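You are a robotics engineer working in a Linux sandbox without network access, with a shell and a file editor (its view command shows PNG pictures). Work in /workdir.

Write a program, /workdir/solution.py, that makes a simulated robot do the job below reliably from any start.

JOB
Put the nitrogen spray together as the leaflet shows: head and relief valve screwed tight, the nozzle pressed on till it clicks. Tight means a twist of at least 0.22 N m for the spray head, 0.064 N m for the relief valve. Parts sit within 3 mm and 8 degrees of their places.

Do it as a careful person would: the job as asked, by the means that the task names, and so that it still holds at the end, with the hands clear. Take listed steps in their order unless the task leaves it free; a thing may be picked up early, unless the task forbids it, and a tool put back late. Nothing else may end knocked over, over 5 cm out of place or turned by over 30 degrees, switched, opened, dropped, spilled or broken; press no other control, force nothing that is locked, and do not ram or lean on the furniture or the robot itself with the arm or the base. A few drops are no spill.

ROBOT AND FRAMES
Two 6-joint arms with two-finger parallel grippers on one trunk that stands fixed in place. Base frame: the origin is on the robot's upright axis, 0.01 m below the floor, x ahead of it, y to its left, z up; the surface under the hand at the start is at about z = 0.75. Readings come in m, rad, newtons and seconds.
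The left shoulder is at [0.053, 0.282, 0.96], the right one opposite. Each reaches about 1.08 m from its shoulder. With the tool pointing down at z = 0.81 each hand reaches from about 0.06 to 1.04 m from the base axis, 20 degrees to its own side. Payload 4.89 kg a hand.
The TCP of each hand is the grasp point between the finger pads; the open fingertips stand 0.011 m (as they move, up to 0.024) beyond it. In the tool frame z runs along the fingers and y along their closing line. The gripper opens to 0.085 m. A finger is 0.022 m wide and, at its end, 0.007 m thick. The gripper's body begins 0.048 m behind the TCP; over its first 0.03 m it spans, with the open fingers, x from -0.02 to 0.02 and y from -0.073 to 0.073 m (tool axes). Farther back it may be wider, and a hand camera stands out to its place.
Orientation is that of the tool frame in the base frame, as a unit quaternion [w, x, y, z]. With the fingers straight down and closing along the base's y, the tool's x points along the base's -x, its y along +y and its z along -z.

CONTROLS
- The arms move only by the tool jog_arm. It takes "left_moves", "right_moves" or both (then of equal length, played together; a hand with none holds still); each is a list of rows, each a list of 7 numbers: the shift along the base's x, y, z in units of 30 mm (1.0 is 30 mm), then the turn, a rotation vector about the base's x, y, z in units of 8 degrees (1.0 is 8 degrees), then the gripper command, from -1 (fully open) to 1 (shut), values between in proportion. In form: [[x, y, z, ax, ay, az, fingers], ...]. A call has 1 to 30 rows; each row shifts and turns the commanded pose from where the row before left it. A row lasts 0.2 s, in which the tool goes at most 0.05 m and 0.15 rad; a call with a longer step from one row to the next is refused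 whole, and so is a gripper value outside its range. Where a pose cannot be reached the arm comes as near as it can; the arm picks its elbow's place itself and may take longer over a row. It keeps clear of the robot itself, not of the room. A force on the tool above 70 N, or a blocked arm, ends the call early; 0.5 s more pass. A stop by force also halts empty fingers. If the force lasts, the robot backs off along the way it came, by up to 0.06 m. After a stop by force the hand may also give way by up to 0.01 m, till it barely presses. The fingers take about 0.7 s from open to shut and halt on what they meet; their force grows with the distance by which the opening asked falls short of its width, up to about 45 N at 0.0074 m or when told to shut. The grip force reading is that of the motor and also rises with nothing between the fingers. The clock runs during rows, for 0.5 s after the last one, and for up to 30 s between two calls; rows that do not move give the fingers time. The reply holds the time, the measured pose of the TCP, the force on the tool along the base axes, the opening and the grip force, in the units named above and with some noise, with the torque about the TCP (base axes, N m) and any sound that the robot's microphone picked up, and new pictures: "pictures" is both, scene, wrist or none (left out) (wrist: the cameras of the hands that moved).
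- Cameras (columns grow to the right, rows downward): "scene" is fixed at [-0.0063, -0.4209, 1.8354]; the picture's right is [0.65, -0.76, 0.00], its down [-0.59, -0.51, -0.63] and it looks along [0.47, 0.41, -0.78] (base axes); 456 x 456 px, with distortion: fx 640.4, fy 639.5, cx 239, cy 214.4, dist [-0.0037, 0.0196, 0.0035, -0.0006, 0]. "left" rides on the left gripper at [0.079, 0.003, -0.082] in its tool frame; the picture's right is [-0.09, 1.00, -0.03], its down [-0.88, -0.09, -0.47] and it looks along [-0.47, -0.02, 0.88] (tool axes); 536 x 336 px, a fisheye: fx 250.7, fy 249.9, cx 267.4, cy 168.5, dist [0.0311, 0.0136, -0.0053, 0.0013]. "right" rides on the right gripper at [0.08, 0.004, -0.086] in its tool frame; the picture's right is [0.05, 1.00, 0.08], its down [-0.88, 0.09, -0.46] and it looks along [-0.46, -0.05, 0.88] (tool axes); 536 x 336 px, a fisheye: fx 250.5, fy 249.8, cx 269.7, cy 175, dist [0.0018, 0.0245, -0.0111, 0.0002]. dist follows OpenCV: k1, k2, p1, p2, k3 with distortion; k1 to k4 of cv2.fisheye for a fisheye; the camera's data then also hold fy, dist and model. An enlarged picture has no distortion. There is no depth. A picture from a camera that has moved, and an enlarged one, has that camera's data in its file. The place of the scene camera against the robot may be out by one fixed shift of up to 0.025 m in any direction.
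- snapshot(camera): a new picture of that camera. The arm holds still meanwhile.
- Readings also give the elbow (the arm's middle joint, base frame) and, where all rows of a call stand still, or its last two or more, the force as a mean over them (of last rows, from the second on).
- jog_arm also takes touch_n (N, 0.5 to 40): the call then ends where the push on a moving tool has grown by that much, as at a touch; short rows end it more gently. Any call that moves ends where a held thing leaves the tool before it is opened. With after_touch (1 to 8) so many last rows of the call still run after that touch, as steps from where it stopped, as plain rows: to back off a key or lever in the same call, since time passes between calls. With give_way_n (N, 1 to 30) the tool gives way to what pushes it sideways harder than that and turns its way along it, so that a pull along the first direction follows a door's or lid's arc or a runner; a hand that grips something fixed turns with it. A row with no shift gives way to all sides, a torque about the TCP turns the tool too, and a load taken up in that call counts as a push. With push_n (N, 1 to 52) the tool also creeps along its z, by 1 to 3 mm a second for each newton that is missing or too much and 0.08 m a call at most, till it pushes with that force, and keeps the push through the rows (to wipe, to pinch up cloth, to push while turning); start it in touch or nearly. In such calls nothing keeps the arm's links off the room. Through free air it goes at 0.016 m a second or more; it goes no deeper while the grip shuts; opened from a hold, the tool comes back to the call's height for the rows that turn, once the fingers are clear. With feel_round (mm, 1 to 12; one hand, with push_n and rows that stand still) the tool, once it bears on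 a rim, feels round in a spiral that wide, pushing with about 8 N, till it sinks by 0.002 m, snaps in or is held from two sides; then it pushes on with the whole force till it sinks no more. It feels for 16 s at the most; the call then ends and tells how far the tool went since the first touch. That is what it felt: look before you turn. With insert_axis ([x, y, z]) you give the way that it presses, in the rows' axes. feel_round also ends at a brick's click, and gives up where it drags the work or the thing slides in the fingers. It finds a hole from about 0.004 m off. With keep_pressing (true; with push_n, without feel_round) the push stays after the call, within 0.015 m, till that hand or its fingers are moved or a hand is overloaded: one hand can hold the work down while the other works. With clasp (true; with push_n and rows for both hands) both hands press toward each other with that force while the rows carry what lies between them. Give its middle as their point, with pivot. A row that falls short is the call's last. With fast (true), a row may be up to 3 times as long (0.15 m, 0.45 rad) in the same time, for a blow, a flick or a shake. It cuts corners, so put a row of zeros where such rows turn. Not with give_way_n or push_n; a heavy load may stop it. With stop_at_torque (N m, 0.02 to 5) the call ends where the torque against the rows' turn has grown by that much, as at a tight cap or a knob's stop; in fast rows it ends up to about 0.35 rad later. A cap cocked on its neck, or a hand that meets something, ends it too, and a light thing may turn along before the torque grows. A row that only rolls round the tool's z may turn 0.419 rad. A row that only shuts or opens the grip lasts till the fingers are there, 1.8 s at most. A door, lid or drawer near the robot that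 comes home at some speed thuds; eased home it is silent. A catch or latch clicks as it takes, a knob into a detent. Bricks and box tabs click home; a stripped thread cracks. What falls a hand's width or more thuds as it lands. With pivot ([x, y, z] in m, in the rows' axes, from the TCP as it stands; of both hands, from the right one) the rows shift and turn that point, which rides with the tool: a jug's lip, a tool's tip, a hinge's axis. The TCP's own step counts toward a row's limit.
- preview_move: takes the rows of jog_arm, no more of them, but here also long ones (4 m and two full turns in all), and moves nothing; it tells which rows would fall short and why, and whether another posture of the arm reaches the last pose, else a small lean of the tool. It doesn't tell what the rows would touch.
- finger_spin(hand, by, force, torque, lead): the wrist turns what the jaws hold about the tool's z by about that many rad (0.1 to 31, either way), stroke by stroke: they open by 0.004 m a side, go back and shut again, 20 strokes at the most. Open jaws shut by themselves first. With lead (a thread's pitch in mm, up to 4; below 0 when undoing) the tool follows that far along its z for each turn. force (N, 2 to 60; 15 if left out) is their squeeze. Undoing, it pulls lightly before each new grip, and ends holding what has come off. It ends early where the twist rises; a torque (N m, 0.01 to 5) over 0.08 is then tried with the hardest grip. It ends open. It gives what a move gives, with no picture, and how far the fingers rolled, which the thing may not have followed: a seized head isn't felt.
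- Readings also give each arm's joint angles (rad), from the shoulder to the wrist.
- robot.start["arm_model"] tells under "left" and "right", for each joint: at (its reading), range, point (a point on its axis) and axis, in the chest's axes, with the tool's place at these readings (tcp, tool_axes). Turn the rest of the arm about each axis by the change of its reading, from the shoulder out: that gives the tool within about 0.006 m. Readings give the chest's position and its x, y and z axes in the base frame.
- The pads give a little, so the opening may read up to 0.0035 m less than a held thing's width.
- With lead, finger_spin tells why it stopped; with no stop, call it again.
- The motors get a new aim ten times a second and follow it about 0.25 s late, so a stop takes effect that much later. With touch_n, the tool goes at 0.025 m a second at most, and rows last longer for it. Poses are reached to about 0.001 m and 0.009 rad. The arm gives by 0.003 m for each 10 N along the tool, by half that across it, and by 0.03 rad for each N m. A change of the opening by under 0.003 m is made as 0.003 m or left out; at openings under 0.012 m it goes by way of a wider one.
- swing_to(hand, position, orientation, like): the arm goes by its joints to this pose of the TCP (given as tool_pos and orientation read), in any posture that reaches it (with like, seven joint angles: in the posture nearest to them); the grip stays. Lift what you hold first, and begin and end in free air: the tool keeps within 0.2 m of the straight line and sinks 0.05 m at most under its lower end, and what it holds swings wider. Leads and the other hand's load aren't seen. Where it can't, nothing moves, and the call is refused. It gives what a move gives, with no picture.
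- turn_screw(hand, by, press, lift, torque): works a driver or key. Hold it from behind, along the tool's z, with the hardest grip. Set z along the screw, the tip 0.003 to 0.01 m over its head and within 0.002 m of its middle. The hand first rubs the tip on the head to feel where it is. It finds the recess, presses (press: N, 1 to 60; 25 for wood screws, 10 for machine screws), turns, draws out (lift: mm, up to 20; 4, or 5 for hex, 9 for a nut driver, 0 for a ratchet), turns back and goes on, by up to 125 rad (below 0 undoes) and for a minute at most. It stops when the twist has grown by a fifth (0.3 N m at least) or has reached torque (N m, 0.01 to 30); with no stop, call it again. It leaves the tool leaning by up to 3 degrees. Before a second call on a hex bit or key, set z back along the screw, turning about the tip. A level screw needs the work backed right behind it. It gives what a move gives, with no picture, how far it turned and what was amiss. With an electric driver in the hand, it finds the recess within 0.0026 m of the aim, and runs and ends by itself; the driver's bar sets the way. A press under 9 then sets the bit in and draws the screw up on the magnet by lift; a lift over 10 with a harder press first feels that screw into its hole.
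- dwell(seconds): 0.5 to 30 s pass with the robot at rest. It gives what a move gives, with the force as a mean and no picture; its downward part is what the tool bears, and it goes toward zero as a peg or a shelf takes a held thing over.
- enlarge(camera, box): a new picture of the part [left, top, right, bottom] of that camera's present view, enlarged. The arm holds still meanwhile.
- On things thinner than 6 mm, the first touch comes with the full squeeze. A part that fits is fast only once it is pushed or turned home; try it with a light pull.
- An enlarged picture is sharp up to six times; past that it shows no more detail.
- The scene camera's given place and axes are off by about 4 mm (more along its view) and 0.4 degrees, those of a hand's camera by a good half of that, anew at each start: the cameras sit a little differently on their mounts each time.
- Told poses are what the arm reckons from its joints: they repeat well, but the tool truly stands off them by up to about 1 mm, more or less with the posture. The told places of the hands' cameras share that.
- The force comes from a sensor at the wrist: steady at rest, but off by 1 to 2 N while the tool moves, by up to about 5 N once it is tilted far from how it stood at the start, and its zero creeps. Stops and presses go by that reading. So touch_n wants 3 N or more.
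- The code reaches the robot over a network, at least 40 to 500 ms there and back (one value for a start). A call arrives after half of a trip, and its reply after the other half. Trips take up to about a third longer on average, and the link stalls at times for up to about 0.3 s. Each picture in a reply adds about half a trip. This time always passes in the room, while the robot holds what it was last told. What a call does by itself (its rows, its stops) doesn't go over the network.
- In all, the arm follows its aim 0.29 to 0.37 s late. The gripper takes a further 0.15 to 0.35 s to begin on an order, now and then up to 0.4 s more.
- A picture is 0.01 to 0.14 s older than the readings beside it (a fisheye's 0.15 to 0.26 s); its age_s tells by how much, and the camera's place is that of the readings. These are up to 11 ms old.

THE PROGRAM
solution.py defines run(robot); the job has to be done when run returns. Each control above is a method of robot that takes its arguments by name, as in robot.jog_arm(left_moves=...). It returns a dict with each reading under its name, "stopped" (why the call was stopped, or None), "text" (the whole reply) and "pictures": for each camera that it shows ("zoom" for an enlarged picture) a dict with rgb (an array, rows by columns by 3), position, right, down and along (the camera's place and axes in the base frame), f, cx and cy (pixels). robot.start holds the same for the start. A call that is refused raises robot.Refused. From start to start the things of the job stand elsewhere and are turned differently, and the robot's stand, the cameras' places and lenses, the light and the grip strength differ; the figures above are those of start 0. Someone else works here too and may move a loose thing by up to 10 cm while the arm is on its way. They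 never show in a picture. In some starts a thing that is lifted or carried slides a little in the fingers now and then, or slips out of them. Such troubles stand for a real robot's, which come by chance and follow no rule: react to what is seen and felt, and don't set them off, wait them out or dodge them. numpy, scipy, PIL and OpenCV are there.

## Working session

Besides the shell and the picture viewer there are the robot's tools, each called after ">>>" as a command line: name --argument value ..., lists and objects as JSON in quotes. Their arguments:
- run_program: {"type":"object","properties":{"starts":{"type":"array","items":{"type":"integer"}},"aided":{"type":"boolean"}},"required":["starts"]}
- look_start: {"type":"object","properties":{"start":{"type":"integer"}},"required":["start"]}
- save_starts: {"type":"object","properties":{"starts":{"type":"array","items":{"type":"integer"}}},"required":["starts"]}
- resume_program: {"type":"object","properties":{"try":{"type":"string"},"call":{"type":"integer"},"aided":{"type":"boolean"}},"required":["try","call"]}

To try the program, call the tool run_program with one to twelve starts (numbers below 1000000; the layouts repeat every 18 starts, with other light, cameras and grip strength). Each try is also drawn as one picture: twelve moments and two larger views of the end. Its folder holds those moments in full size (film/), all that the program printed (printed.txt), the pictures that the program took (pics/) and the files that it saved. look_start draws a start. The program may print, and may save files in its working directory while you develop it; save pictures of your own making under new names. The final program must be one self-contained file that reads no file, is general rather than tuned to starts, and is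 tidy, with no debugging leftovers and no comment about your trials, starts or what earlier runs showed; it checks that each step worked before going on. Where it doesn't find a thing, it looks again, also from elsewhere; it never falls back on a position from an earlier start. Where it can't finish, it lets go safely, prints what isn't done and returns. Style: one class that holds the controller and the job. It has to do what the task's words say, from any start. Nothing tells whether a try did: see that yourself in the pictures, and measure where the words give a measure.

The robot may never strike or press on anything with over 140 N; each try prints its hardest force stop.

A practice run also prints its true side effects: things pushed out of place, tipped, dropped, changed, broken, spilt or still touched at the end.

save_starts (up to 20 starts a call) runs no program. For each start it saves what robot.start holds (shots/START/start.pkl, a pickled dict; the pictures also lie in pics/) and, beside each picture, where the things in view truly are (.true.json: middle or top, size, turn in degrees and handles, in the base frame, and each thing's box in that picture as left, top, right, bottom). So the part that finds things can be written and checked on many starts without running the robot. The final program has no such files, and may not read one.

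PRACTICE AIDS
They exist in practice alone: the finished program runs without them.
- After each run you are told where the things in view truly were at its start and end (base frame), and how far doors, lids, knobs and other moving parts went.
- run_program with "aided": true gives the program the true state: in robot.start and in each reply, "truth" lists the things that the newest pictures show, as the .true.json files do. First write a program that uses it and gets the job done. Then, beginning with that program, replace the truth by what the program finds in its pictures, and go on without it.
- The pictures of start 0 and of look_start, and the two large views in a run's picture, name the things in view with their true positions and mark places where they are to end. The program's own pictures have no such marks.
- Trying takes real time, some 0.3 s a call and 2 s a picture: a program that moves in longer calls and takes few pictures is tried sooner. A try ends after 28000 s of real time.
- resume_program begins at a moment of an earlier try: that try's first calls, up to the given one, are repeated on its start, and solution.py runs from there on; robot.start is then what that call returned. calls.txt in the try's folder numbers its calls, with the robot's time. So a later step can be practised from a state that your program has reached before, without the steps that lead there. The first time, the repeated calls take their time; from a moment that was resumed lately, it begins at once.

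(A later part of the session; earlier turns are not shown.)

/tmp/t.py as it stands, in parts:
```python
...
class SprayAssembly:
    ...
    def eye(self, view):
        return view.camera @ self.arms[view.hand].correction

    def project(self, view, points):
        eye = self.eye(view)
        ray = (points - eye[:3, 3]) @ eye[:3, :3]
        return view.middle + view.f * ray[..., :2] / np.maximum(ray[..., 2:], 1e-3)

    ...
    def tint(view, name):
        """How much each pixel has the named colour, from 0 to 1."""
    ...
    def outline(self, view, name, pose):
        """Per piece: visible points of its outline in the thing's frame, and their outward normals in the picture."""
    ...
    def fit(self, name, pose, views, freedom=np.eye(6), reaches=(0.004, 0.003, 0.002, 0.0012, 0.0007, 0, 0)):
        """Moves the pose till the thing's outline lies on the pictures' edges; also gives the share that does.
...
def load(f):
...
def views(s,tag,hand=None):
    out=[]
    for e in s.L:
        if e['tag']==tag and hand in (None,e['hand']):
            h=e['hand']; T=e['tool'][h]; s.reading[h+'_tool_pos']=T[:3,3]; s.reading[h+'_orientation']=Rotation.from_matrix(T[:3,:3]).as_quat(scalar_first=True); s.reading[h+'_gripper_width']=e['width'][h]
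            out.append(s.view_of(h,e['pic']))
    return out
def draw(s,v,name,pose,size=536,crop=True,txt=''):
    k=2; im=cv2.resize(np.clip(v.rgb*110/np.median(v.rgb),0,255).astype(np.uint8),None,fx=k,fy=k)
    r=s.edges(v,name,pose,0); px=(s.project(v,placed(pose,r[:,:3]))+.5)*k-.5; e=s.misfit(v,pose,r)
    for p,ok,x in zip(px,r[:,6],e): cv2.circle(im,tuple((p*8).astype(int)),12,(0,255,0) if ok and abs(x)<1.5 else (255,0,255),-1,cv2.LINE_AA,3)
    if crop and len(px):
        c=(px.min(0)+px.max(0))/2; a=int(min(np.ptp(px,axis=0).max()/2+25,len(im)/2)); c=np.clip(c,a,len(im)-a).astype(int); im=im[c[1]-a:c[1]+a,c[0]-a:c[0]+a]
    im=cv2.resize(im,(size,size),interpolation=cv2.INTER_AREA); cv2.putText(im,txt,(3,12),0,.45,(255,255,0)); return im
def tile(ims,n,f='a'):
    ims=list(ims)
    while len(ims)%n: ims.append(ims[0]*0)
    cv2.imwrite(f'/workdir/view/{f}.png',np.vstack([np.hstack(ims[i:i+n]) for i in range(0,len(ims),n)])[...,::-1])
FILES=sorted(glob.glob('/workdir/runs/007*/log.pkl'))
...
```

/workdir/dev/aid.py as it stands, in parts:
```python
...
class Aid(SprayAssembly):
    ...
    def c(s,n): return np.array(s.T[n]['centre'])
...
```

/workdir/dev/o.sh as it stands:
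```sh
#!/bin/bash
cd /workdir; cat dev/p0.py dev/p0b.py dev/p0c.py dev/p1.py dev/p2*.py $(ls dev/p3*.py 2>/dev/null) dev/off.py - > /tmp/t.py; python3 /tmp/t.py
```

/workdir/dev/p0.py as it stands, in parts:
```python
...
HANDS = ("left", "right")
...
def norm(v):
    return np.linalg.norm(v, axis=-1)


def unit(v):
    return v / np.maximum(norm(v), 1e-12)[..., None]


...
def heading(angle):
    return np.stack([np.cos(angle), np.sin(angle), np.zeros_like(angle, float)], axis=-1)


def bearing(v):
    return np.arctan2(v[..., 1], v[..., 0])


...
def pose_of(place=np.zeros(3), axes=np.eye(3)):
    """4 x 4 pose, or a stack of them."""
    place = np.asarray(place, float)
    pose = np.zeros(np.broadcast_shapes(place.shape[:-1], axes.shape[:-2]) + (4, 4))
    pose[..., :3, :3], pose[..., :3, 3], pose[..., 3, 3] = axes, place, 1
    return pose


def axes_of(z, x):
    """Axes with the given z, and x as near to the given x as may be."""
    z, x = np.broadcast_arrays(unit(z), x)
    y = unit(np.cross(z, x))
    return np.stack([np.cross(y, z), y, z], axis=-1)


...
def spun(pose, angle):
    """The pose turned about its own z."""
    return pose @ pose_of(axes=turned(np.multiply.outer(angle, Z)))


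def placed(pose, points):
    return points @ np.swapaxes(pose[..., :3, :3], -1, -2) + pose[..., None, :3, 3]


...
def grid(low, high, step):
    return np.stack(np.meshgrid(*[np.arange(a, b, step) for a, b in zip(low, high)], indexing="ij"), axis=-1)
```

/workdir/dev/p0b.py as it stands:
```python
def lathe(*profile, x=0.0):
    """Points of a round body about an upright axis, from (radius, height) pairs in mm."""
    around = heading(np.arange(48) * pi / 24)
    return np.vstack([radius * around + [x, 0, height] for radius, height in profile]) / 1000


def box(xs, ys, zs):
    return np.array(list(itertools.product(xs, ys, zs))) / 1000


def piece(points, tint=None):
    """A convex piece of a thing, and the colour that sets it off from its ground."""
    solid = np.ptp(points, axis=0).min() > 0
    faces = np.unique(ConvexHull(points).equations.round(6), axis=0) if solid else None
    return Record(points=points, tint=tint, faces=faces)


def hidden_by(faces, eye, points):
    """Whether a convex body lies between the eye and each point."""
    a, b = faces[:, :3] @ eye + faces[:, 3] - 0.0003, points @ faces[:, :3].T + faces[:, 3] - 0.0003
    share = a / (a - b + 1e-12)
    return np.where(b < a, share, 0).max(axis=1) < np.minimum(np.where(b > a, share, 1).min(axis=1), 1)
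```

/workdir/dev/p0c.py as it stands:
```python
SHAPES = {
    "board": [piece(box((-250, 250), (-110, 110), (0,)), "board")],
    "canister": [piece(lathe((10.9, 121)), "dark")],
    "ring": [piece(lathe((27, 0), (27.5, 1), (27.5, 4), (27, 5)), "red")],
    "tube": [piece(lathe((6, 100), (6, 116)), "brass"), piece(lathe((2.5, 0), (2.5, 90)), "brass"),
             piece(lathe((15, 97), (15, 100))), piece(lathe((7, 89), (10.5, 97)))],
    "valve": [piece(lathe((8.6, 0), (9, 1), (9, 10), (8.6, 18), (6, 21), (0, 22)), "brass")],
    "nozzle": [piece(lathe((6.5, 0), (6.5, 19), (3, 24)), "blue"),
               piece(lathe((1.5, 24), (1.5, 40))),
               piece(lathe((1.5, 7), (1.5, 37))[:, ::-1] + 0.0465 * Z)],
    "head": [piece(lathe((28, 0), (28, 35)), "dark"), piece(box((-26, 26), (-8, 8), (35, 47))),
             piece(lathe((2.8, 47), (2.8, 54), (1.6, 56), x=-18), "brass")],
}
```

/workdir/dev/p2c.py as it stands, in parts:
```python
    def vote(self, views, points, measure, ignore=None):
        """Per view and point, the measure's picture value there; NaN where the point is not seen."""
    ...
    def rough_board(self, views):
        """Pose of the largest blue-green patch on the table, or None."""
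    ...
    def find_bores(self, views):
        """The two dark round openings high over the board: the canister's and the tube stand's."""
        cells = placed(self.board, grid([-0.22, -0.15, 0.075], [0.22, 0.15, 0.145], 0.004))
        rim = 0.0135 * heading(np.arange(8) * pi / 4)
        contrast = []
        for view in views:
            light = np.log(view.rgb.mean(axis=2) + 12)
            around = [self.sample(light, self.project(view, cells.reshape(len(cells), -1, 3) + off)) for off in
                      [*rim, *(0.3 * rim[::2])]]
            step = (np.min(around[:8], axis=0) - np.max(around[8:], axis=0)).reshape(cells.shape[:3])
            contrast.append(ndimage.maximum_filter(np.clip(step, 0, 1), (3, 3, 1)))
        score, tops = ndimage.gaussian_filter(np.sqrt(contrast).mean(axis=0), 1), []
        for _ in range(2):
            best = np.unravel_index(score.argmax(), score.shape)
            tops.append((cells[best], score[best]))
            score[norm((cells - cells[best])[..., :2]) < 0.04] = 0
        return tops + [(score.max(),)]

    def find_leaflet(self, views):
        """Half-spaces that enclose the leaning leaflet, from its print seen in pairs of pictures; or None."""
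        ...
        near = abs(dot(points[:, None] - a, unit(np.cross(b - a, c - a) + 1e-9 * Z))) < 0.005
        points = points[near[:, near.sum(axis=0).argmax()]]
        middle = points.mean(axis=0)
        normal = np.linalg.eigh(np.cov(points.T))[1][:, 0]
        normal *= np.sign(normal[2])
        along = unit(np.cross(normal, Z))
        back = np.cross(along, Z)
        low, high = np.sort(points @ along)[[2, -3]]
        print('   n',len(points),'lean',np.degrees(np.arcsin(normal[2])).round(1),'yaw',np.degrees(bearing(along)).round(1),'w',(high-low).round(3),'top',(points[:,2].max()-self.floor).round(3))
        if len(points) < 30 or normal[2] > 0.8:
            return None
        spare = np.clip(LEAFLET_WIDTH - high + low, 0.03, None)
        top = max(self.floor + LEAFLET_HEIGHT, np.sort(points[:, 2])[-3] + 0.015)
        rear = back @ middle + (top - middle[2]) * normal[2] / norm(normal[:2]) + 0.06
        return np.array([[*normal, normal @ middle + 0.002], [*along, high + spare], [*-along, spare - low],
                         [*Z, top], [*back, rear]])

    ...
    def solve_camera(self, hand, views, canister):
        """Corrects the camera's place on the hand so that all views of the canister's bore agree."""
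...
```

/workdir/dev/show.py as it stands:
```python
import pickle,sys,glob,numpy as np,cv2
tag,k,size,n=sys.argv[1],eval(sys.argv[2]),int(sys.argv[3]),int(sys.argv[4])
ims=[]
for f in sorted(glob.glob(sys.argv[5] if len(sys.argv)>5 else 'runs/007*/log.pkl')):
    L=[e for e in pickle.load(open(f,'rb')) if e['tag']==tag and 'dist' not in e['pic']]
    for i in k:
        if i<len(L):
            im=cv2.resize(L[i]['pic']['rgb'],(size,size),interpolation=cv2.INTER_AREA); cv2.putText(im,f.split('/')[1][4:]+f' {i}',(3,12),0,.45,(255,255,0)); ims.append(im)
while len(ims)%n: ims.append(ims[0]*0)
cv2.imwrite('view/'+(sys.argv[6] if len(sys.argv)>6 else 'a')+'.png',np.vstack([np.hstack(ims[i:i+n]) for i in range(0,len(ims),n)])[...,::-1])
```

```bash
cd /workdir; python3 dev/show.py "spray nozzle" [0,1] 260 6 && python3 dev/show.py "spray head" [0] 390 4 'runs/007*/log.pkl' b; cat dev/e2.py; cat shots/1/pics/000_scene.true.json | head -c 2500
```

```text
def run(robot):
    b=B(robot); h='left'
    c=np.array(b.T['spray canister']['centre']); top=c.copy(); top[2]=b.T['spray canister']['foot_top_z'][1]; zb=b.T['spray canister']['foot_top_z'][0]
    ring=np.array(b.T['sealing ring']['centre'])
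    h='right'
    p=np.array([.68,-.11,zb+.04])
    b.move(h,p+[0,0,.2],rz(1.57)@DOWN); b.move(h,p)
    for w in (.085,.06,.04,.02,.008,0):
        b.grip(h,w); b.move(h,p-[0,0,.04],step=.002,touch_n=4); b.st(h,'touch'); print('  tip',b.pose(h)[0][2]-zb); b.move(h,p)
    for d in ([.0003,0,0],[.0003,0,0],[.0003,0,0],[.001,0,0],[-.001,0,0],[-.001,0,0],[0,.0005,0],[0,.0005,0],[0,-.0005,0],[0,-.0005,0],[0,0,.0005],[0,0,-.0005],[0,0,-.0005],[0,0,0],[0,0,0]):
        p0=b.pose(h)[0]; b.move(h,p0+d); print(d,(b.pose(h)[0]-p0)*1000)
    b.grip(h,.085)
    b.move(h,p+[0,0,.2]); b.move(h,[.62,-.15,.93],rot([rad(35),0,0])@rz(1.57)@DOWN)
    b.zoom(h,top,.15)
    h='left'
    b.move(h,top+[0,0,.1],rz(1.57)@DOWN); b.move(h,top-[0,0,.02]); b.grip(h,0)
    b.up(robot.dwell(seconds=1)); b.st(h)
    b.move(h,top-[0,0,.015]); b.up(robot.dwell(seconds=1)); b.st(h,'lifted')
    b.move(h,top-[0,0,.02])
    for n,sg in ((5,1),(10,-1),(20,1),(30,-1)):
        r=b.up(robot.jog_arm(left_moves=[[0,0,0,0,0,0,1]]*5+[[0,0,0,0,0,.2*sg,1]]*5,push_n=n)); b.st(h,f'push{n}'); print(r['stopped'], r['text'].split('time_s')[0])
    b.move(h,top-[0,0,.02]); b.grip(h,.085); b.up(robot.dwell(seconds=1)); b.st(h)
    b.move(h,top+[0,0,.1])
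    b.move(h,ring+[0,0,.2],rz(rad(3))@DOWN); b.zoom(h,ring,.1); b.grip(h,.07)
    b.move(h,ring+[0,0,.015]); b.zoom(h,ring,.1)
    for w in (.056,.052,.049,.046):
        b.grip(h,w); b.zoom(h,ring,.1)
    b.grip(h,.056); b.grip(h,.050)
    b.move(h,ring+[0,0,.15]); b.zoom(h,b.pose(h)[0]-[0,0,.015],.1); print(b.T['sealing ring'])
    c=np.array(b.T['spray canister']['centre']); top[:2]=c[:2]
    b.move(h,top+[0,0,.035],rz(1.57)@DOWN); b.zoom(h,top,.1);b.zoom('right',top,.12)
    b.move(h,top+[0,0,-.005],touch_n=4,step=.002); b.st(h); b.zoom(h,top,.1);b.zoom('right',top,.12)
    b.grip(h,.07); b.move(h,top+[0,0,.1]);b.zoom('right',top,.12); print(b.T['sealing ring'])
    b.save()
{"time_s": 0.0, "things": [{"name": "sealing ring", "centre": [0.61, 0.147, 0.751], "size": [0.052, 0.052, 0.005], "yaw": -96.0, "tilt": 0, "foot_top_z": [0.748, 0.753], "box": [171, 373, 210, 402]}, {"name": "dip tube", "centre": [0.711, 0.182, 0.75], "size": [0.028, 0.028, 0.11], "yaw": -170.0, "tilt": 83, "foot_top_z": [0.729, 0.771], "box": [96, 346, 155, 380]}, {"name": "spray head", "centre": [0.738, -0.026, 0.767], "size": [0.053, 0.063, 0.053], "yaw": -54.0, "tilt": 0, "foot_top_z": [0.741, 0.794], "box": [217, 273, 253, 316]}, {"name": "relief valve", "centre": [0.516, 0.036, 0.742], "size": [0.017, 0.017, 0.021], "yaw": 8.0, "tilt": 92, "foot_top_z": [0.733, 0.75], "box": [290, 387, 309, 405]}, {"name": "spray nozzle", "centre": [0.661, -0.179, 0.745], "size": [0.041, 0.012, 0.045], "yaw": 153.0, "tilt": 90, "foot_top_z": [0.736, 0.754], "box": [329, 283, 349, 303]}, {"name": "spray canister", "centre": [0.624, 0.007, 0.798], "size": [0.064, 0.064, 0.115], "yaw": -87.0, "tilt": 0, "foot_top_z": [0.741, 0.855], "box": [243, 277, 287, 362]}, {"name": "blue lead", "centre": [0.681, -0.508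, 0.736], "corners": [[0.663, -0.591, 0.74], [0.707, -0.589, 0.74], [0.693, -0.439, 0.735], [0.662, -0.44, 0.735]], "top_z": 0.74, "box": [421, 219, 484, 253]}, {"name": "nitrogen spray board", "centre": [0.662, 0.009, 0.785], "size": [0.474, 0.208, 0.104], "yaw": -87.0, "tilt": 0, "foot_top_z": [0.733, 0.837], "box": [74, 260, 401, 457]}, {"name": "black lead", "centre": [0.644, 0.521, 0.736], "corners": [[0.638, 0.451, 0.735], [0.668, 0.458, 0.735], [0.651, 0.609, 0.74], [0.628, 0.598, 0.74]], "top_z": 0.74}]}
```

View /workdir/view/a.png

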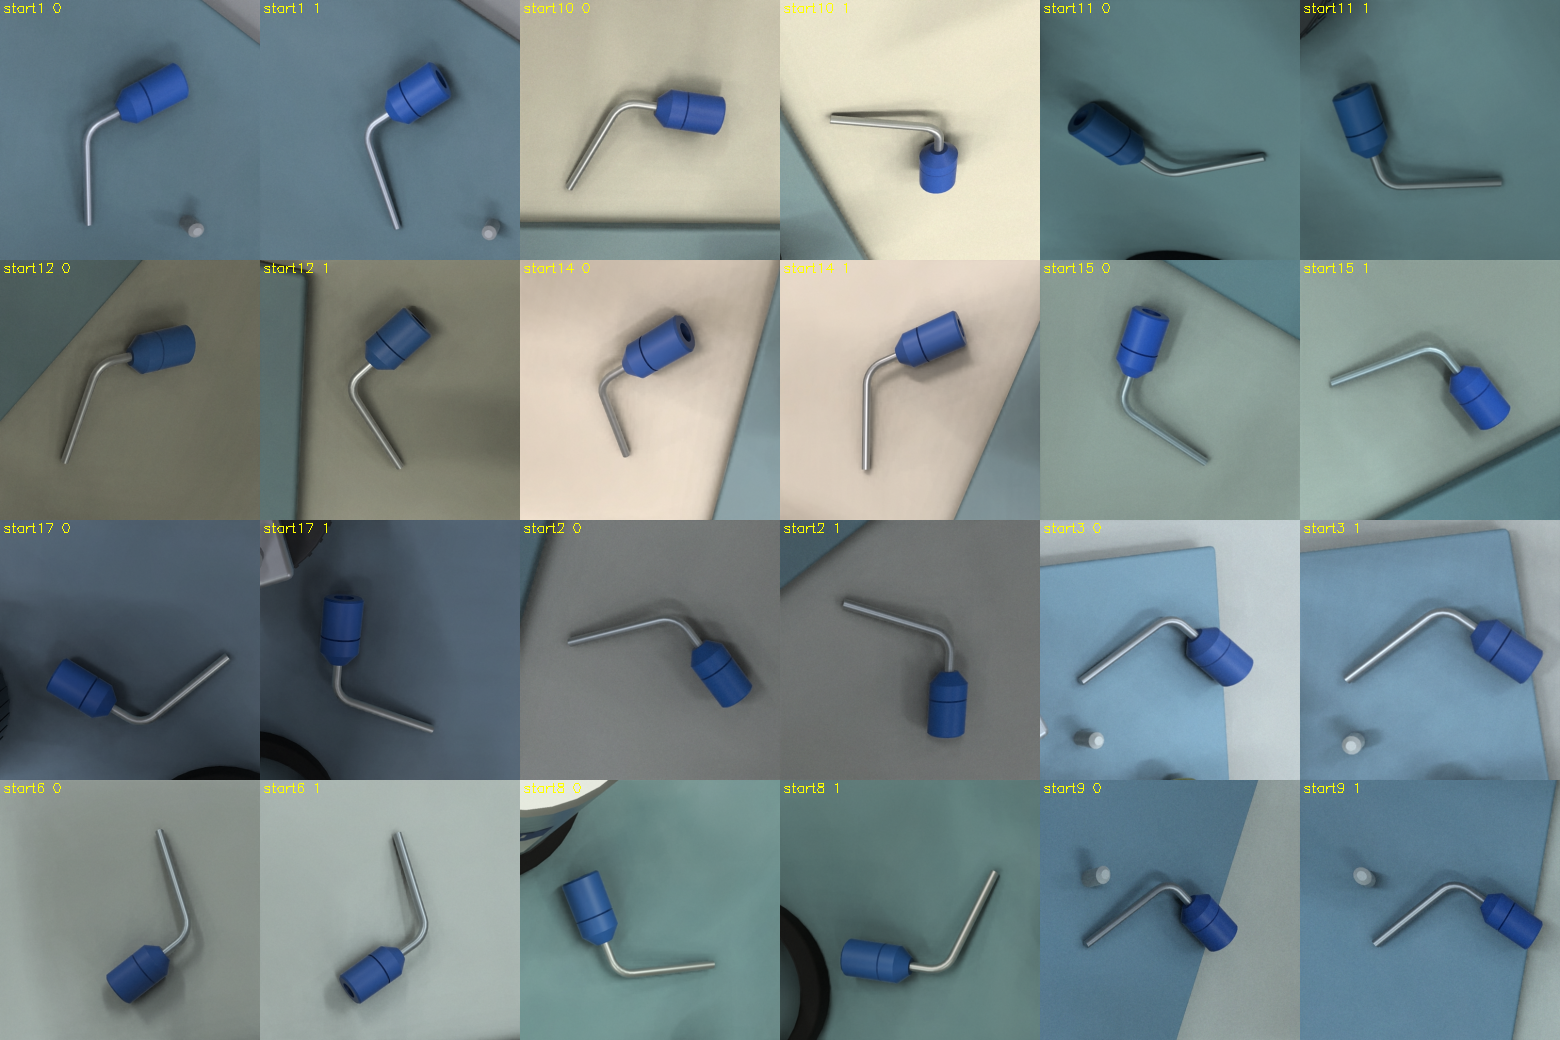

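View /workdir/view/b.png

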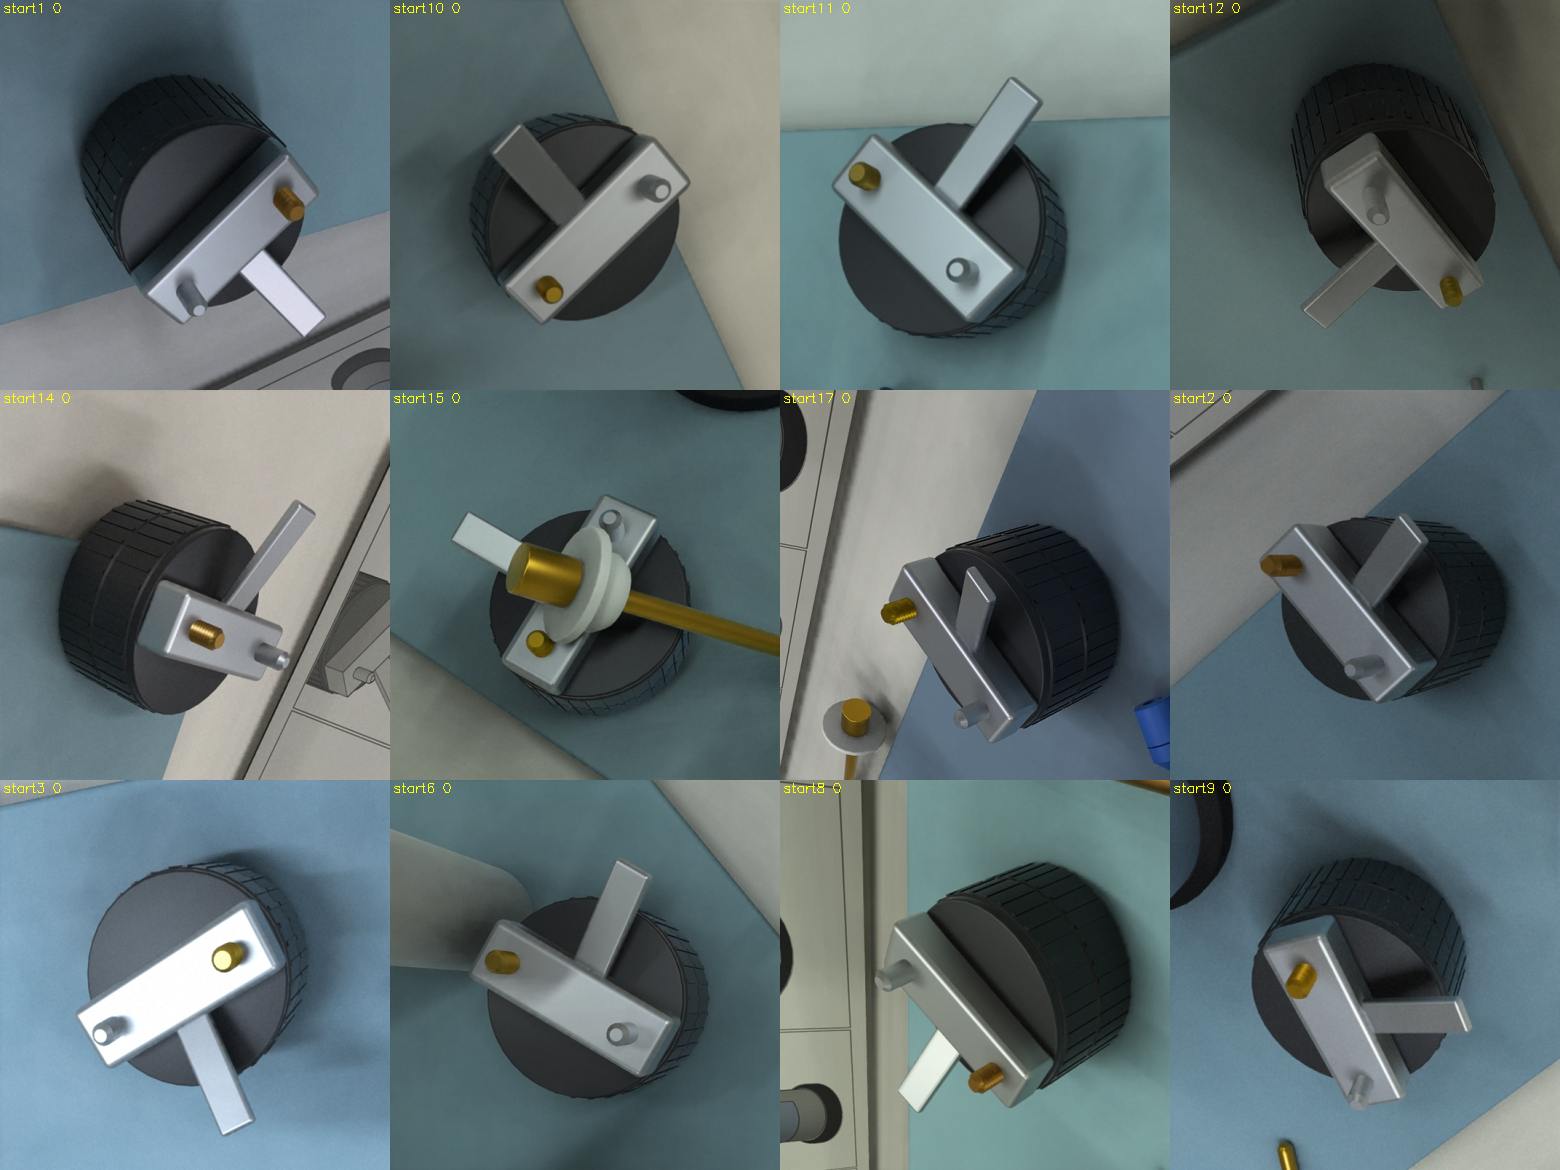

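```bash
cd /workdir; python3 - <<'E'
import re
p=open('dev/p2c.py').read()
p=p.replace("""            tops.append((cells[best], score[best]))
            score[norm((cells - cells[best])[..., :2]) < 0.04] = 0
        return tops + [(score.max(),)]""","""            if score[best] < 0.4:
                return None
            tops.append(cells[best])
            score[norm((cells - cells[best])[..., :2]) < 0.04] = 0
        return sorted(tops, key=lambda top: norm((top - self.board[:3, 3])[:2]))""")
open('dev/p2c.py','w').write(p)
E
time dev/o.sh <<'E'
CAL={}
for f in FILES:
    s=load(f); V=views(s,'survey'); t=time.time()
    T=s.T; tb=T['nitrogen spray board']; sc=tb['size'][0]/.5; ct=np.array([*T['spray canister']['centre'][:2],T['spray canister']['foot_top_z'][1]])
    s.leaflet=np.array([[0,0,1,0.]])
    b=s.rough_board(V); b,sh=s.fit('board',b,V,np.eye(6)[[0,1,2,5]],(.02,.015,.01,.006,.004)); s.board=b; s.floor=b[2,3]
    can,stand=s.find_bores(V)
    print(s.st,'sc',sc,'board',(b[:3,3]-[*tb['centre'][:2],T['spray canister']['foot_top_z'][0]])*1000,round(sh,2),'can',(can-ct)*1000)
    CAL[s.st]=dict(scale=sc)
    for h in HANDS:
        r=s.solve_camera(h,views(s,'can',h)+views(s,'survey',h),pose_of(can-.121*s.scale*Z))
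        if r is None: print('  ',h,None,len(views(s,'can',h))); continue
        print('  ',h,(r[0]-ct)*1000,round(r[1]-sc,4),round(r[2],2),r[3],r[4][:6]*1000)
        CAL[s.st][h]=s.arms[h].correction
    s.scale=sc; b,sh=s.fit('board',b,V,np.eye(6)[[0,1,2,5]],(.01,.006,.004,0)); s.board=b; s.floor=b[2,3]
    print('   board',(b[:3,3]-[*tb['centre'][:2],T['spray canister']['foot_top_z'][0]])*1000,round(sh,2),'stand',placed(inv(b),stand[None])[0]/sc)
    CAL[s.st]['board']=b; CAL[s.st]['leaflet']=s.find_leaflet(V); CAL[s.st]['bores']=(can,stand); print('   t',time.time()-t)
pickle.dump(CAL,open('/workdir/dev/cal.pkl','wb'))
E
```

```text
1 sc 0.948 board [-0.0095  2.9159 -4.4915] 0.46 can [0.0325 3.1303 0.5085]
   left [0.6264 0.8064 0.6046] -0.0029 0.16 5 [-0.8205 -2.0762 -4.1319  0.225  -0.2345 -0.1176]
   right [0.0329 0.7158 0.1046] -0.0023 0.34 8 [-2.5021 -1.9394 -0.7778  1.2206  1.656   2.3146]
   board [ 0.1724  1.1389 -1.3034] 0.83 stand [ 0.1284 -0.0402  0.1053]
   n 698 lean 29.8 yaw 101.7 w 0.386 top 0.214
   t 1.1060729026794434
10 sc 0.968 board [-2.5443 -2.1412 -0.2286] 0.74 can [-2.7208 -1.4828  1.7714]
   left [ 0.4317  0.0621 -0.7754] 0.0034 0.17 6 [ 0.961  -2.3548 -0.1379  0.81    0.9534  5.9137]
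   right [ 0.037   0.039  -0.9275] -0.0054 0.62 7 [ 0.1138  0.8432 -1.4737  0.121  -0.4268  3.393 ]
   board [-1.4097 -1.3322 -2.3107] 0.8 stand [-0.129   0.0399  0.1044]
   n 231 lean 29.4 yaw -86.3 w 0.371 top 0.134
   t 1.0620110034942627
11 sc 0.996 board [-3.6039 -8.7359  8.4212] 0.42 can [-0.9259 -1.1681  3.4212]
   left [-0.6995 -0.4601 -0.2328] -0.0091 0.18 7 [ 2.1184 -1.2238  4.9841  1.1363  0.0086 -0.3339]
   right [-0.527  -0.6245  0.0678] 0.0 0.34 7 [-0.671  -2.3848  1.2437 -4.9862  0.4332  0.4732]
   board [-0.0098 -1.9529 -2.5744] 0.83 stand [-0.1316  0.0413  0.1064]
   n 196 lean 29.2 yaw -91.8 w 0.352 top 0.115
   t 1.0038793087005615
12 sc 0.946 board [ 0.0482 -2.054  -6.3287] 0.72 can [-0.1691 -1.3813 -1.3287]
   left [-0.6118  0.3253  0.59  ] -0.0014 0.13 8 [-0.7415 -0.9988 -3.1951 -1.6792 -0.1487 -0.8388]
   right [-0.0725  0.2992 -0.8982] 0.0024 0.16 8 [ 0.1062  1.6764  1.0166  0.426   0.2178 -4.1203]
   board [-0.1926 -0.4984 -1.8717] 0.84 stand [ 0.1294 -0.0411  0.0999]
   n 705 lean 29.8 yaw 76.4 w 0.348 top 0.173
   t 1.1104481220245361
14 sc 0.93 board [ 2.8447  4.8858 -9.9308] 0.6 can [ 1.8685  1.2546 -2.9308]
   left [-0.0954  1.7612  0.8476] -0.0011 0.45 7 [-2.0757 -1.9152  1.7922 -7.0593  0.9226 -3.8278]
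   right [-0.1605  0.3846  0.3172] 0.0016 0.25 7 [-1.3344  2.1317 -0.4691  0.5606  0.6966  1.2028]
   board [-0.4528  1.1033 -1.0039] 0.82 stand [ 0.128  -0.0415  0.1012]
   n 396 lean 30.7 yaw 93.7 w 0.337 top 0.112
   t 0.9745590686798096
15 sc 0.934 board [  2.24    -5.1872 -10.877 ] 0.63 can [ 3.2853 -0.6434 -4.877 ]
   left [0.6271 0.8968 0.5774] -0.0013 0.22 7 [-0.9675 -0.1825 -1.6615 -0.4603 -0.0048  1.8224]
   right [ 0.7953  0.4808 -0.321 ] -0.0021 0.16 5 [ 0.1612  1.7485 -6.0608  0.1122  0.253   0.3286]
   board [ 0.3906 -0.7539 -1.0075] 0.81 stand [-0.1289  0.0388  0.0997]
   n 274 lean 29.9 yaw -85.7 w 0.367 top 0.166
   t 1.0171096324920654
17 sc 0.964 board [-1.9273 -2.3916  0.4886] 0.66 can [-1.9434 -2.4977  3.4886]
   left [-0.2973 -0.2057 -0.3897] 0.0026 0.21 6 [-1.1946 -2.6388 -3.8313  6.4059  0.1081  2.495 ]
   right [ 0.2055 -0.0041 -0.1812] -0.0041 0.33 7 [ 0.0659 -0.6412 -2.4408 -0.7544 -1.5638  3.1823]
   board [-1.5556 -0.7866 -2.0453] 0.83 stand [-0.1304  0.0394  0.1053]
   n 248 lean 29.9 yaw -92.7 w 0.387 top 0.177
   t 1.0515177249908447
2 sc 0.934 board [ 0.9274  3.8279 -3.4165] 0.55 can [2.0669 0.5079 2.5835]
   left [-0.1721  0.1461  0.2046] 0.0018 0.09 7 [-1.4035 -2.6587  1.8057 -0.8129  1.2333 -0.553 ]
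   right [-0.0039  0.5405  0.3479] -0.0021 0.26 7 [ 0.5034 -1.3196  3.9755  1.0304  0.9874  1.082 ]
   board [-0.1377  0.1261 -0.5172] 0.82 stand [-0.1289  0.0393  0.1072]
   n 217 lean 30.2 yaw -93.3 w 0.333 top 0.122
   t 1.0704951286315918
3 sc 0.998 board [-0.7524  1.4031 11.4402] 0.42 can [2.1816 1.756  5.4402]
   left [0.9082 0.8509 0.0714] -0.0045 0.57 7 [-1.6258 -1.5865  2.1803 -2.0588  0.1438 -0.5178]
   right [0.981  0.6548 0.6907] 0.0026 0.52 7 [ 0.0272 -0.972  -0.201   5.9281  3.8257 -0.0808]
   board [ 0.5802  0.3356 -0.8038] 0.81 stand [-0.1268  0.0405  0.1075]
   n 250 lean 30.0 yaw -85.8 w 0.388 top 0.166
   t 1.0558748245239258
6 sc 0.932 board [ 0.9257 -3.981  -9.5606] 0.67 can [-0.0506 -3.7417 -2.5606]
   left [0.211  0.6679 0.1807] 0.0112 0.32 7 [-1.4701 -0.9272  3.906  -0.1159  3.5239  3.5793]
   right [-0.5363  0.6415  0.124 ] 0.0006 0.33 6 [-0.4174  1.3447 -1.6348 -3.8917 -0.5609  1.2362]
   board [-0.9012  0.3612 -1.947 ] 0.77 stand [ 0.1281 -0.0414  0.0981]
   n 558 lean 30.2 yaw 107.3 w 0.369 top 0.162
   t 0.9917206764221191
8 sc 0.996 board [-4.7347  6.3311  5.6977] 0.48 can [-4.9419 -2.4346 -0.3023]
   left [-0.5684  0.8256 -0.3537] -0.0025 0.06 5 [ 1.0895 -1.8278 -2.11   -0.183  -0.0791  0.1808]
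   right [-0.2445 -0.4316  0.8647] -0.0089 0.22 5 [-2.3937  1.7701  0.84   -1.5801 -2.8847  1.0079]
   board [-0.1562  1.0966 -1.3341] 0.85 stand [-0.1304  0.0425  0.1024]
   n 203 lean 30.1 yaw -83.6 w 0.351 top 0.155
   t 1.0119688510894775
9 sc 0.95 board [-4.1372  1.155  -3.8708] 0.77 can [-4.2387  0.9403  0.1292]
   left [-0.8291 -0.0591 -0.6609] 0.0041 0.26 7 [ 2.4047  0.0853 -1.5161 -0.6495  0.2336 -3.0039]
   right [-0.5015 -0.3059 -0.0233] 0.0052 0.54 7 [-2.1112  0.1662 -1.737   2.6215 -0.3719  2.2572]
   board [-2.117   1.112  -1.7855] 0.83 stand [ 0.131  -0.0379  0.102 ]
   n 800 lean 30.5 yaw 106.6 w 0.393 top 0.183
   t 1.0479657649993896
real	0m13.370s
user	0m14.251s
sys	0m1.179s
```

```bash
cd /workdir; cat >> dev/off.py <<'E'
CAL=pickle.load(open('/workdir/dev/cal.pkl','rb'))
def loadc(f):
    s=load(f); c=CAL[s.st]; s.scale=c['scale']; s.board=c['board']; s.floor=s.board[2,3]=s.T['spray canister']['foot_top_z'][0]; s.leaflet=c['leaflet']
    for h in HANDS: s.arms[h].correction=c[h]
    return s
NAMES=dict(ring='sealing ring',tube='dip tube',head='spray head',valve='relief valve',nozzle='spray nozzle')
def crop(s,v,c,size,px=260):
    u=s.project(v,c); a=size/2*v.f/norm(c-v.camera[:3,3]); k=px/2/a
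    M=np.array([[k,0,px/2-k*u[0]],[0,k,px/2-k*u[1]]])
    return cv2.warpAffine(np.clip(v.rgb*120/np.median(v.rgb),0,255).astype(np.uint8),M,(px,px),flags=cv2.INTER_CUBIC)
E
dev/o.sh <<'E'
A=[];B=[]
for f in FILES:
    s=loadc(f)
    for v in views(s,'relief valve')[:1]: A.append(crop(s,v,np.array(s.T['relief valve']['centre']),.036))
    for v in views(s,'dip tube')[:1]: B.append(crop(s,v,np.array(s.T['dip tube']['centre']),.13,390))
cv2.imwrite('view/a.png',np.vstack([np.hstack(A[:6]),np.hstack(A[6:]),np.hstack(B[:4]),np.hstack(B[4:8])])[...,::-1])
E
```

```text
(no output)
```

View /workdir/view/a.png

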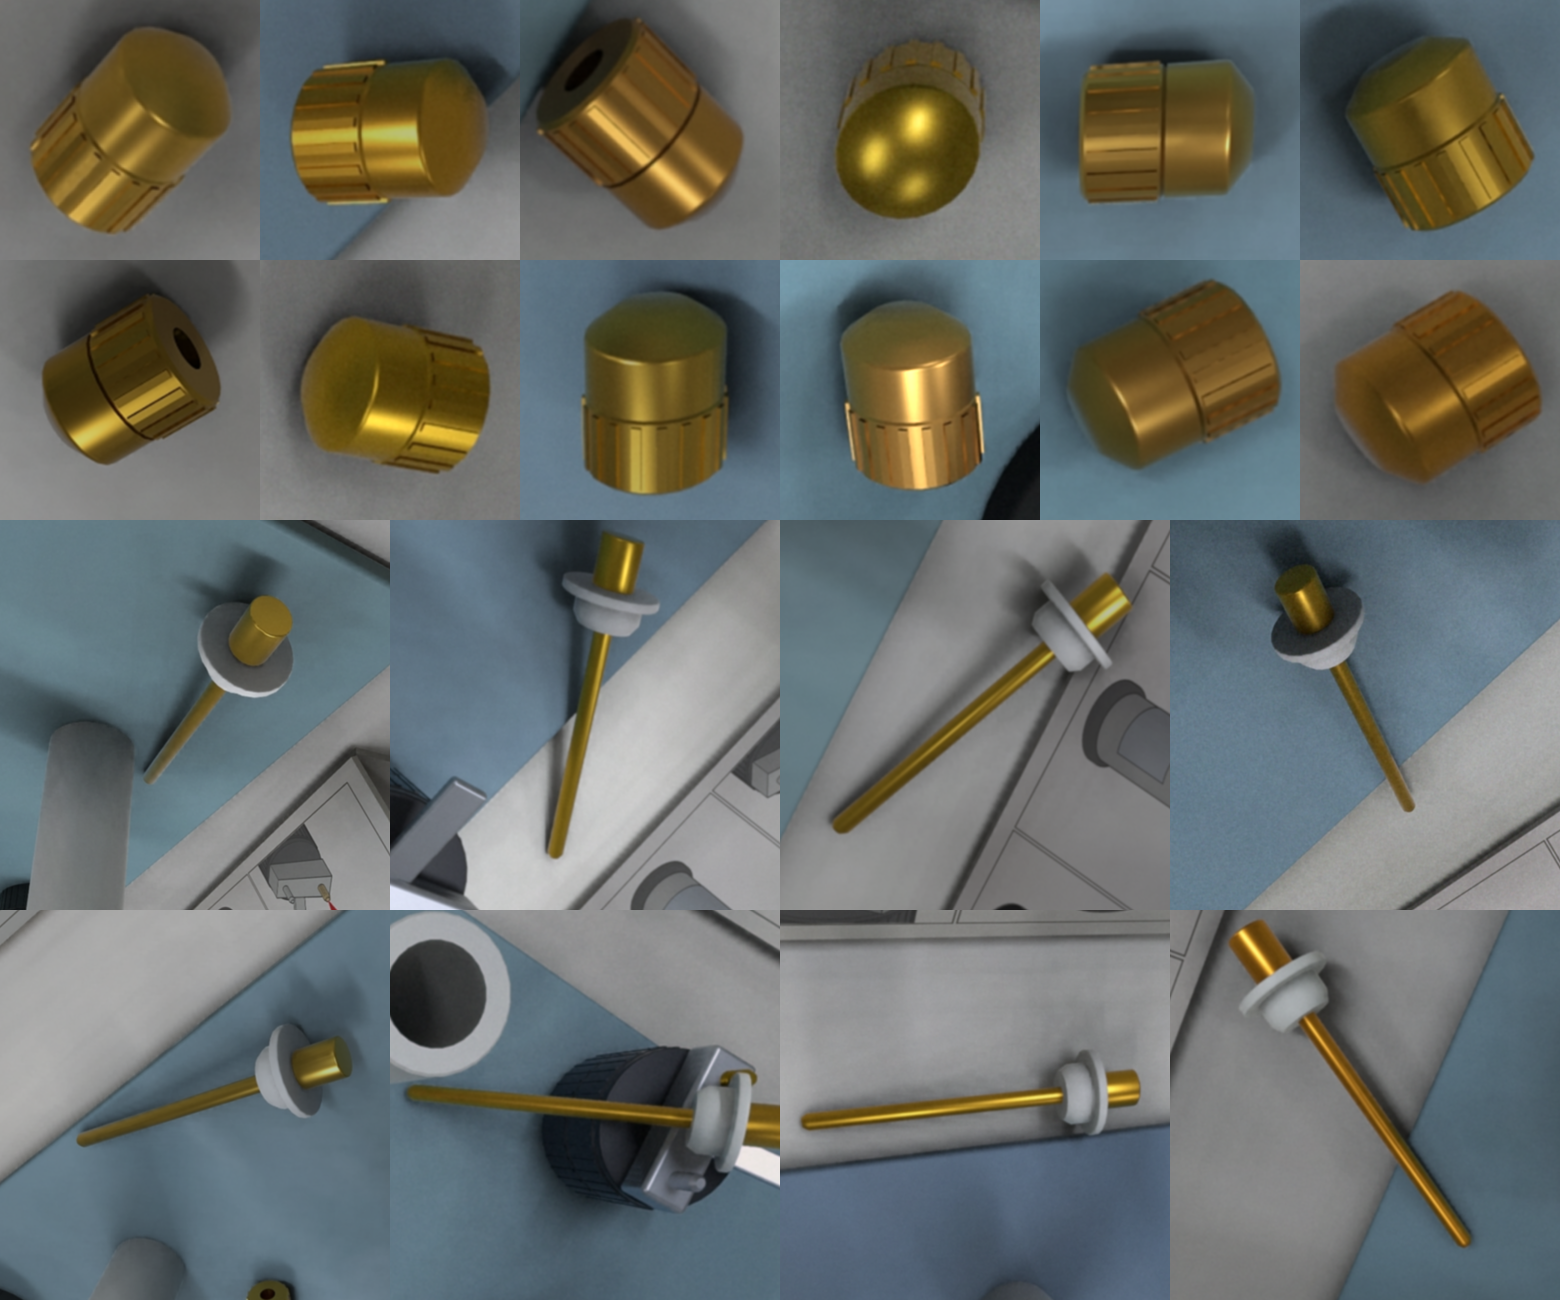

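```bash
cd /workdir; python3 - <<'E'
p=open('dev/p0b.py').read()
p=p.replace('''def lathe(*profile, x=0.0):
    """Points of a round body about an upright axis, from (radius, height) pairs in mm."""
    around = heading(np.arange(48) * pi / 24)
    return np.vstack([radius * around + [x, 0, height] for radius, height in profile]) / 1000
''','''def lathe(*profile, foot=(0, 0, 0), axis=Z):
    """Points of a round body, from (radius, height) pairs; all in mm."""
    around = circle(48) @ axes_of(np.array(axis, float), Y).T
    return np.vstack([foot + radius * around + height * unit(np.array(axis)) for radius, height in profile]) / 1000
''')
open('dev/p0b.py','w').write(p)
p=open('dev/p0.py').read()
p=p.replace('''def bearing(v):''','''def circle(count):
    return heading(np.arange(count) * 2 * pi / count)


def bearing(v):''')
open('dev/p0.py','w').write(p)
p=open('dev/p2c.py').read()
p='\n'.join(l for l in p.split('\n') if "print('   n'" not in l)
open('dev/p2c.py','w').write(p)
E
cat > dev/shapes.py <<'E'
PAR=dict(
 ring=dict(r=27.5,c=.7,h=5,ri=19),
 tube=dict(kr=6,top=116,k0=100,rr=2.5,r1=89,fr=15,f0=97,pr=10,p0=89,pr0=8),
 valve=dict(r0=9,h0=10,r1=8.5,h1=19,r2=4,h2=21.3,top=22,hole=3),
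 nozzle=dict(r=6.3,h=16.5,r2=3.3,h2=21.5,tr=1.5,x0=5,z0=35,ang=70,L=33.5),
 head=dict(r=27.8,h=30,bx=26,by=8,bz=44,sx=-17,sr=2.9,sz=53,tx=18,tr=2.6,tz=55,lw=4,ly=38,lz=54,l0=43,lt=1.2))
def build(n,p):
    p=Record(**p)
    if n=='ring': return [piece(lathe((p.r-p.c,0),(p.r,p.c),(p.r,p.h-p.c),(p.r-p.c,p.h)),'red')]
    if n=='tube': return [piece(lathe((p.rr*.6,0),(p.rr,1),(p.rr,p.p0)),'brass'),piece(lathe((p.kr,p.k0),(p.kr,p.top)),'brass'),piece(lathe((p.fr,p.f0),(p.fr,p.k0))),piece(lathe((p.pr0,p.p0),(p.pr,p.p0+2),(p.pr,p.f0)))]
    if n=='valve': return [piece(lathe((p.r1,p.h0-1),(p.r1,p.h1),(p.r2,p.h2),(0,p.top)),'brass'),piece(lathe((p.r0-.7,0),(p.r0,.7),(p.r0,p.h0)),'brass'),piece(lathe((p.hole,-.35)))]
    if n=='nozzle':
        a=radians(p.ang)
        return [piece(lathe((p.r-.6,0),(p.r,.6),(p.r,p.h),(p.r2,p.h2)),'blue'),piece(lathe((p.tr,p.h2-2),(p.tr,p.z0-5))),piece(lathe((p.tr,0),(p.tr,p.L),foot=(p.x0,0,p.z0),axis=(np.sin(a),0,np.cos(a))))]
    if n=='head':
        lever=np.vstack([box((-p.lw,p.lw),(7,),(p.l0-p.lt,p.l0+p.lt)),box((-p.lw,p.lw),(p.ly,),(p.lz-p.lt,p.lz+p.lt))])
        return [piece(lathe((p.r,0),(p.r,p.h-1.5),(p.r-1.5,p.h)),'dark'),piece(box((-p.bx,p.bx),(-p.by,p.by),(p.h+.4,p.bz))),
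          piece(lathe((p.sr,p.bz+.4),(p.sr,p.sz-1),(p.sr-.9,p.sz),foot=(p.sx,0,0)),'brass'),piece(lathe((p.tr,p.bz+.4),(p.tr,p.tz-1),(p.tr-.9,p.tz),foot=(p.tx,0,0))),piece(lever)]
for n in PAR: SHAPES[n]=build(n,PAR[n])
E
cat > dev/p2d.py <<'E'

    def blobs(self, views, tint, cells, share=1.0):
        """Clouds of the cells that have the tint in the given share of the views that see them; largest first."""
        votes = self.vote(views, cells, lambda view: self.tint(view, tint))
        agree = (votes > 0.5).sum(axis=0)
        inside = (agree >= min(2, len(views))) & (agree >= share * np.isfinite(votes).sum(axis=0))
        labels, count = ndimage.label(inside, np.ones((3, 3, 3)))
        return [cells[labels == 1 + k] for k in np.argsort(-np.bincount(labels.ravel())[1:])[:8]]

    def guesses(self, name, cloud):
        """Poses in which the thing might fill the cloud."""
        lying = [axes_of(z, x) for z in circle(12) for x in (np.cross(z, Z), np.cross(Z, z))]
        standing = list(axes_of(Z, circle(24)))
        longest = np.linalg.eigh(np.cov(cloud.T))[1][:, -1]
        axes = np.array({"ring": standing[:1], "head": standing, "nozzle": lying + standing,
                         "valve": lying[::2] + [axes_of(Z, X), axes_of(-Z, X)],
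                         "tube": [axes_of(end * longest, np.cross(longest, [0.1, 0, 1])) for end in (1, -1)]}[name])
        return pose_of(cloud.mean(axis=0) - axes[..., 2] * MIDDLES[name] * self.scale, axes)

    def recognise(self, name, views, near):
        """The pose near a point that fits the views best, and its share of matching outline."""
        reach = 0.08 if name == "tube" else 0.05
        cells = grid([*near[:2] - reach, max(self.floor - 0.007, near[2] - reach)], near + reach, 0.0015)
        clouds = [cloud for cloud in self.blobs(views, SHAPES[name][0].tint, cells)[:2] if len(cloud) > 40]
        fits = [self.fit(name, pose, views, reaches=(0.005, 0.003, 0.002))
                for cloud in clouds for pose in self.guesses(name, cloud)]
        fits = [self.fit(name, pose, views) for pose, _ in sorted(fits, key=lambda fit: -fit[1])[:4]]
        self.dbg = fits
        return max(fits, key=lambda fit: fit[1], default=(None, 0.0))
E
cat >> dev/p0c.py <<'E'
MIDDLES = {"ring": 0.0025, "tube": 0.045, "head": 0.016, "valve": 0.0105, "nozzle": 0.01}


E
(cat dev/shapes.py; cat <<'E'
POSE={}
for f in FILES:
    s=loadc(f); o=[]
    for n in NAMES:
        V=views(s,NAMES[n]); t=time.time()
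        if len(V)<2: continue
        c=np.array([e for e in s.L if e['tag']==NAMES[n]][-1]['T'][NAMES[n]]['centre'])
        p,sh=s.recognise(n,V,c); POSE[s.st,n]=(p,sh)
        o.append(f'{n} {sh:.2f} ({time.time()-t:.1f}s)')
    print(s.st,*o)
pickle.dump(POSE,open('dev/pose.pkl','wb'))
E
) | dev/o.sh
```

```text
Traceback (most recent call last):
  File "/tmp/t.py", line 160, in <module>
    piece(lathe((2.8, 47), (2.8, 54), (1.6, 56), x=-18), "brass")],
          ~~~~~^^^^^^^^^^^^^^^^^^^^^^^^^^^^^^^^^^^^^^^^
TypeError: lathe() got an unexpected keyword argument 'x'
```

```bash
cd /workdir; sed -i 's/x=-18)/foot=(-18, 0, 0))/' dev/p0c.py
cat > dev/t_rec.py <<'E'
POSE={}
for f in FILES:
    s=loadc(f); o=[]
    for n in NAMES:
        V=views(s,NAMES[n]); t=time.time()
        if len(V)<2: continue
        c=np.array([e for e in s.L if e['tag']==NAMES[n]][-1]['T'][NAMES[n]]['centre'])
        p,sh=s.recognise(n,V,c); POSE[s.st,n]=(p,sh)
        o.append(f'{n} {sh:.2f} ({time.time()-t:.1f}s)')
    print(s.st,*o)
pickle.dump(POSE,open('dev/pose.pkl','wb'))
E
cat dev/shapes.py dev/t_rec.py | dev/o.sh
```

```text
1 ring 0.88 (0.5s) tube 0.60 (1.8s) head 0.19 (2.4s) valve 0.67 (0.7s) nozzle 0.55 (1.4s)
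10 ring 0.90 (0.5s) tube 0.51 (1.7s) head 0.19 (2.6s) valve 0.61 (0.7s) nozzle 0.53 (1.3s)
11 ring 0.88 (0.5s) tube 0.64 (1.7s) head 0.17 (2.5s) valve 0.54 (0.7s) nozzle 0.55 (1.4s)
12 ring 0.13 (0.4s) tube 0.70 (1.8s) head 0.14 (2.5s) valve 0.67 (0.7s) nozzle 0.46 (1.4s)
14 ring 0.75 (0.4s) tube 0.69 (1.9s) head 0.20 (2.4s) valve 0.78 (0.7s) nozzle 0.65 (1.4s)
15 ring 0.10 (0.4s) tube 0.38 (2.5s) head 0.15 (2.5s) valve 0.65 (0.7s) nozzle 0.55 (1.4s)
17 ring 0.94 (0.5s) tube 0.68 (1.8s) head 0.15 (2.6s) valve 0.52 (0.7s) nozzle 0.63 (1.4s)
2 ring 0.83 (0.4s) tube 0.67 (1.7s) head 0.18 (2.5s) valve 0.46 (0.7s) nozzle 0.54 (1.4s)
3 ring 0.93 (0.4s) tube 0.69 (1.7s) head 0.17 (2.5s) valve 0.67 (0.7s) nozzle 0.56 (1.4s)
6 ring 0.78 (0.4s) tube 0.69 (1.7s) head 0.21 (2.6s) valve 0.66 (0.7s) nozzle 0.59 (1.3s)
8 ring 0.74 (0.5s) tube 0.62 (2.0s) head 0.17 (2.4s) valve 0.58 (0.7s) nozzle 0.52 (1.4s)
9 ring 0.59 (0.4s) tube 0.66 (1.8s) head 0.16 (2.3s) valve 0.46 (0.7s) nozzle 0.55 (1.4s)
```

```bash
cd /workdir; (cat dev/shapes.py; cat <<'E'
POSE=pickle.load(open('dev/pose.pkl','rb')); I=[]
for f in FILES:
    s=loadc(f)
    if s.st in (1,10,14,3):
        T=s.T['spray head']; p=spun(pose_of([*T['centre'][:2],T['foot_top_z'][0]]),radians(T['yaw']))@pose_of([0,-.005,0])
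        I+=[draw(s,v,'head',p,390,txt=str(s.st)) for v in views(s,'spray head')[:1]]
    if s.st in (12,15):
        I+=[draw(s,v,'ring',POSE[s.st,'ring'][0],390,crop=False,txt=str(s.st)) for v in views(s,'sealing ring')[:2]]
tile(I,4)
E
) | dev/o.sh
```

```text
(no output)
```

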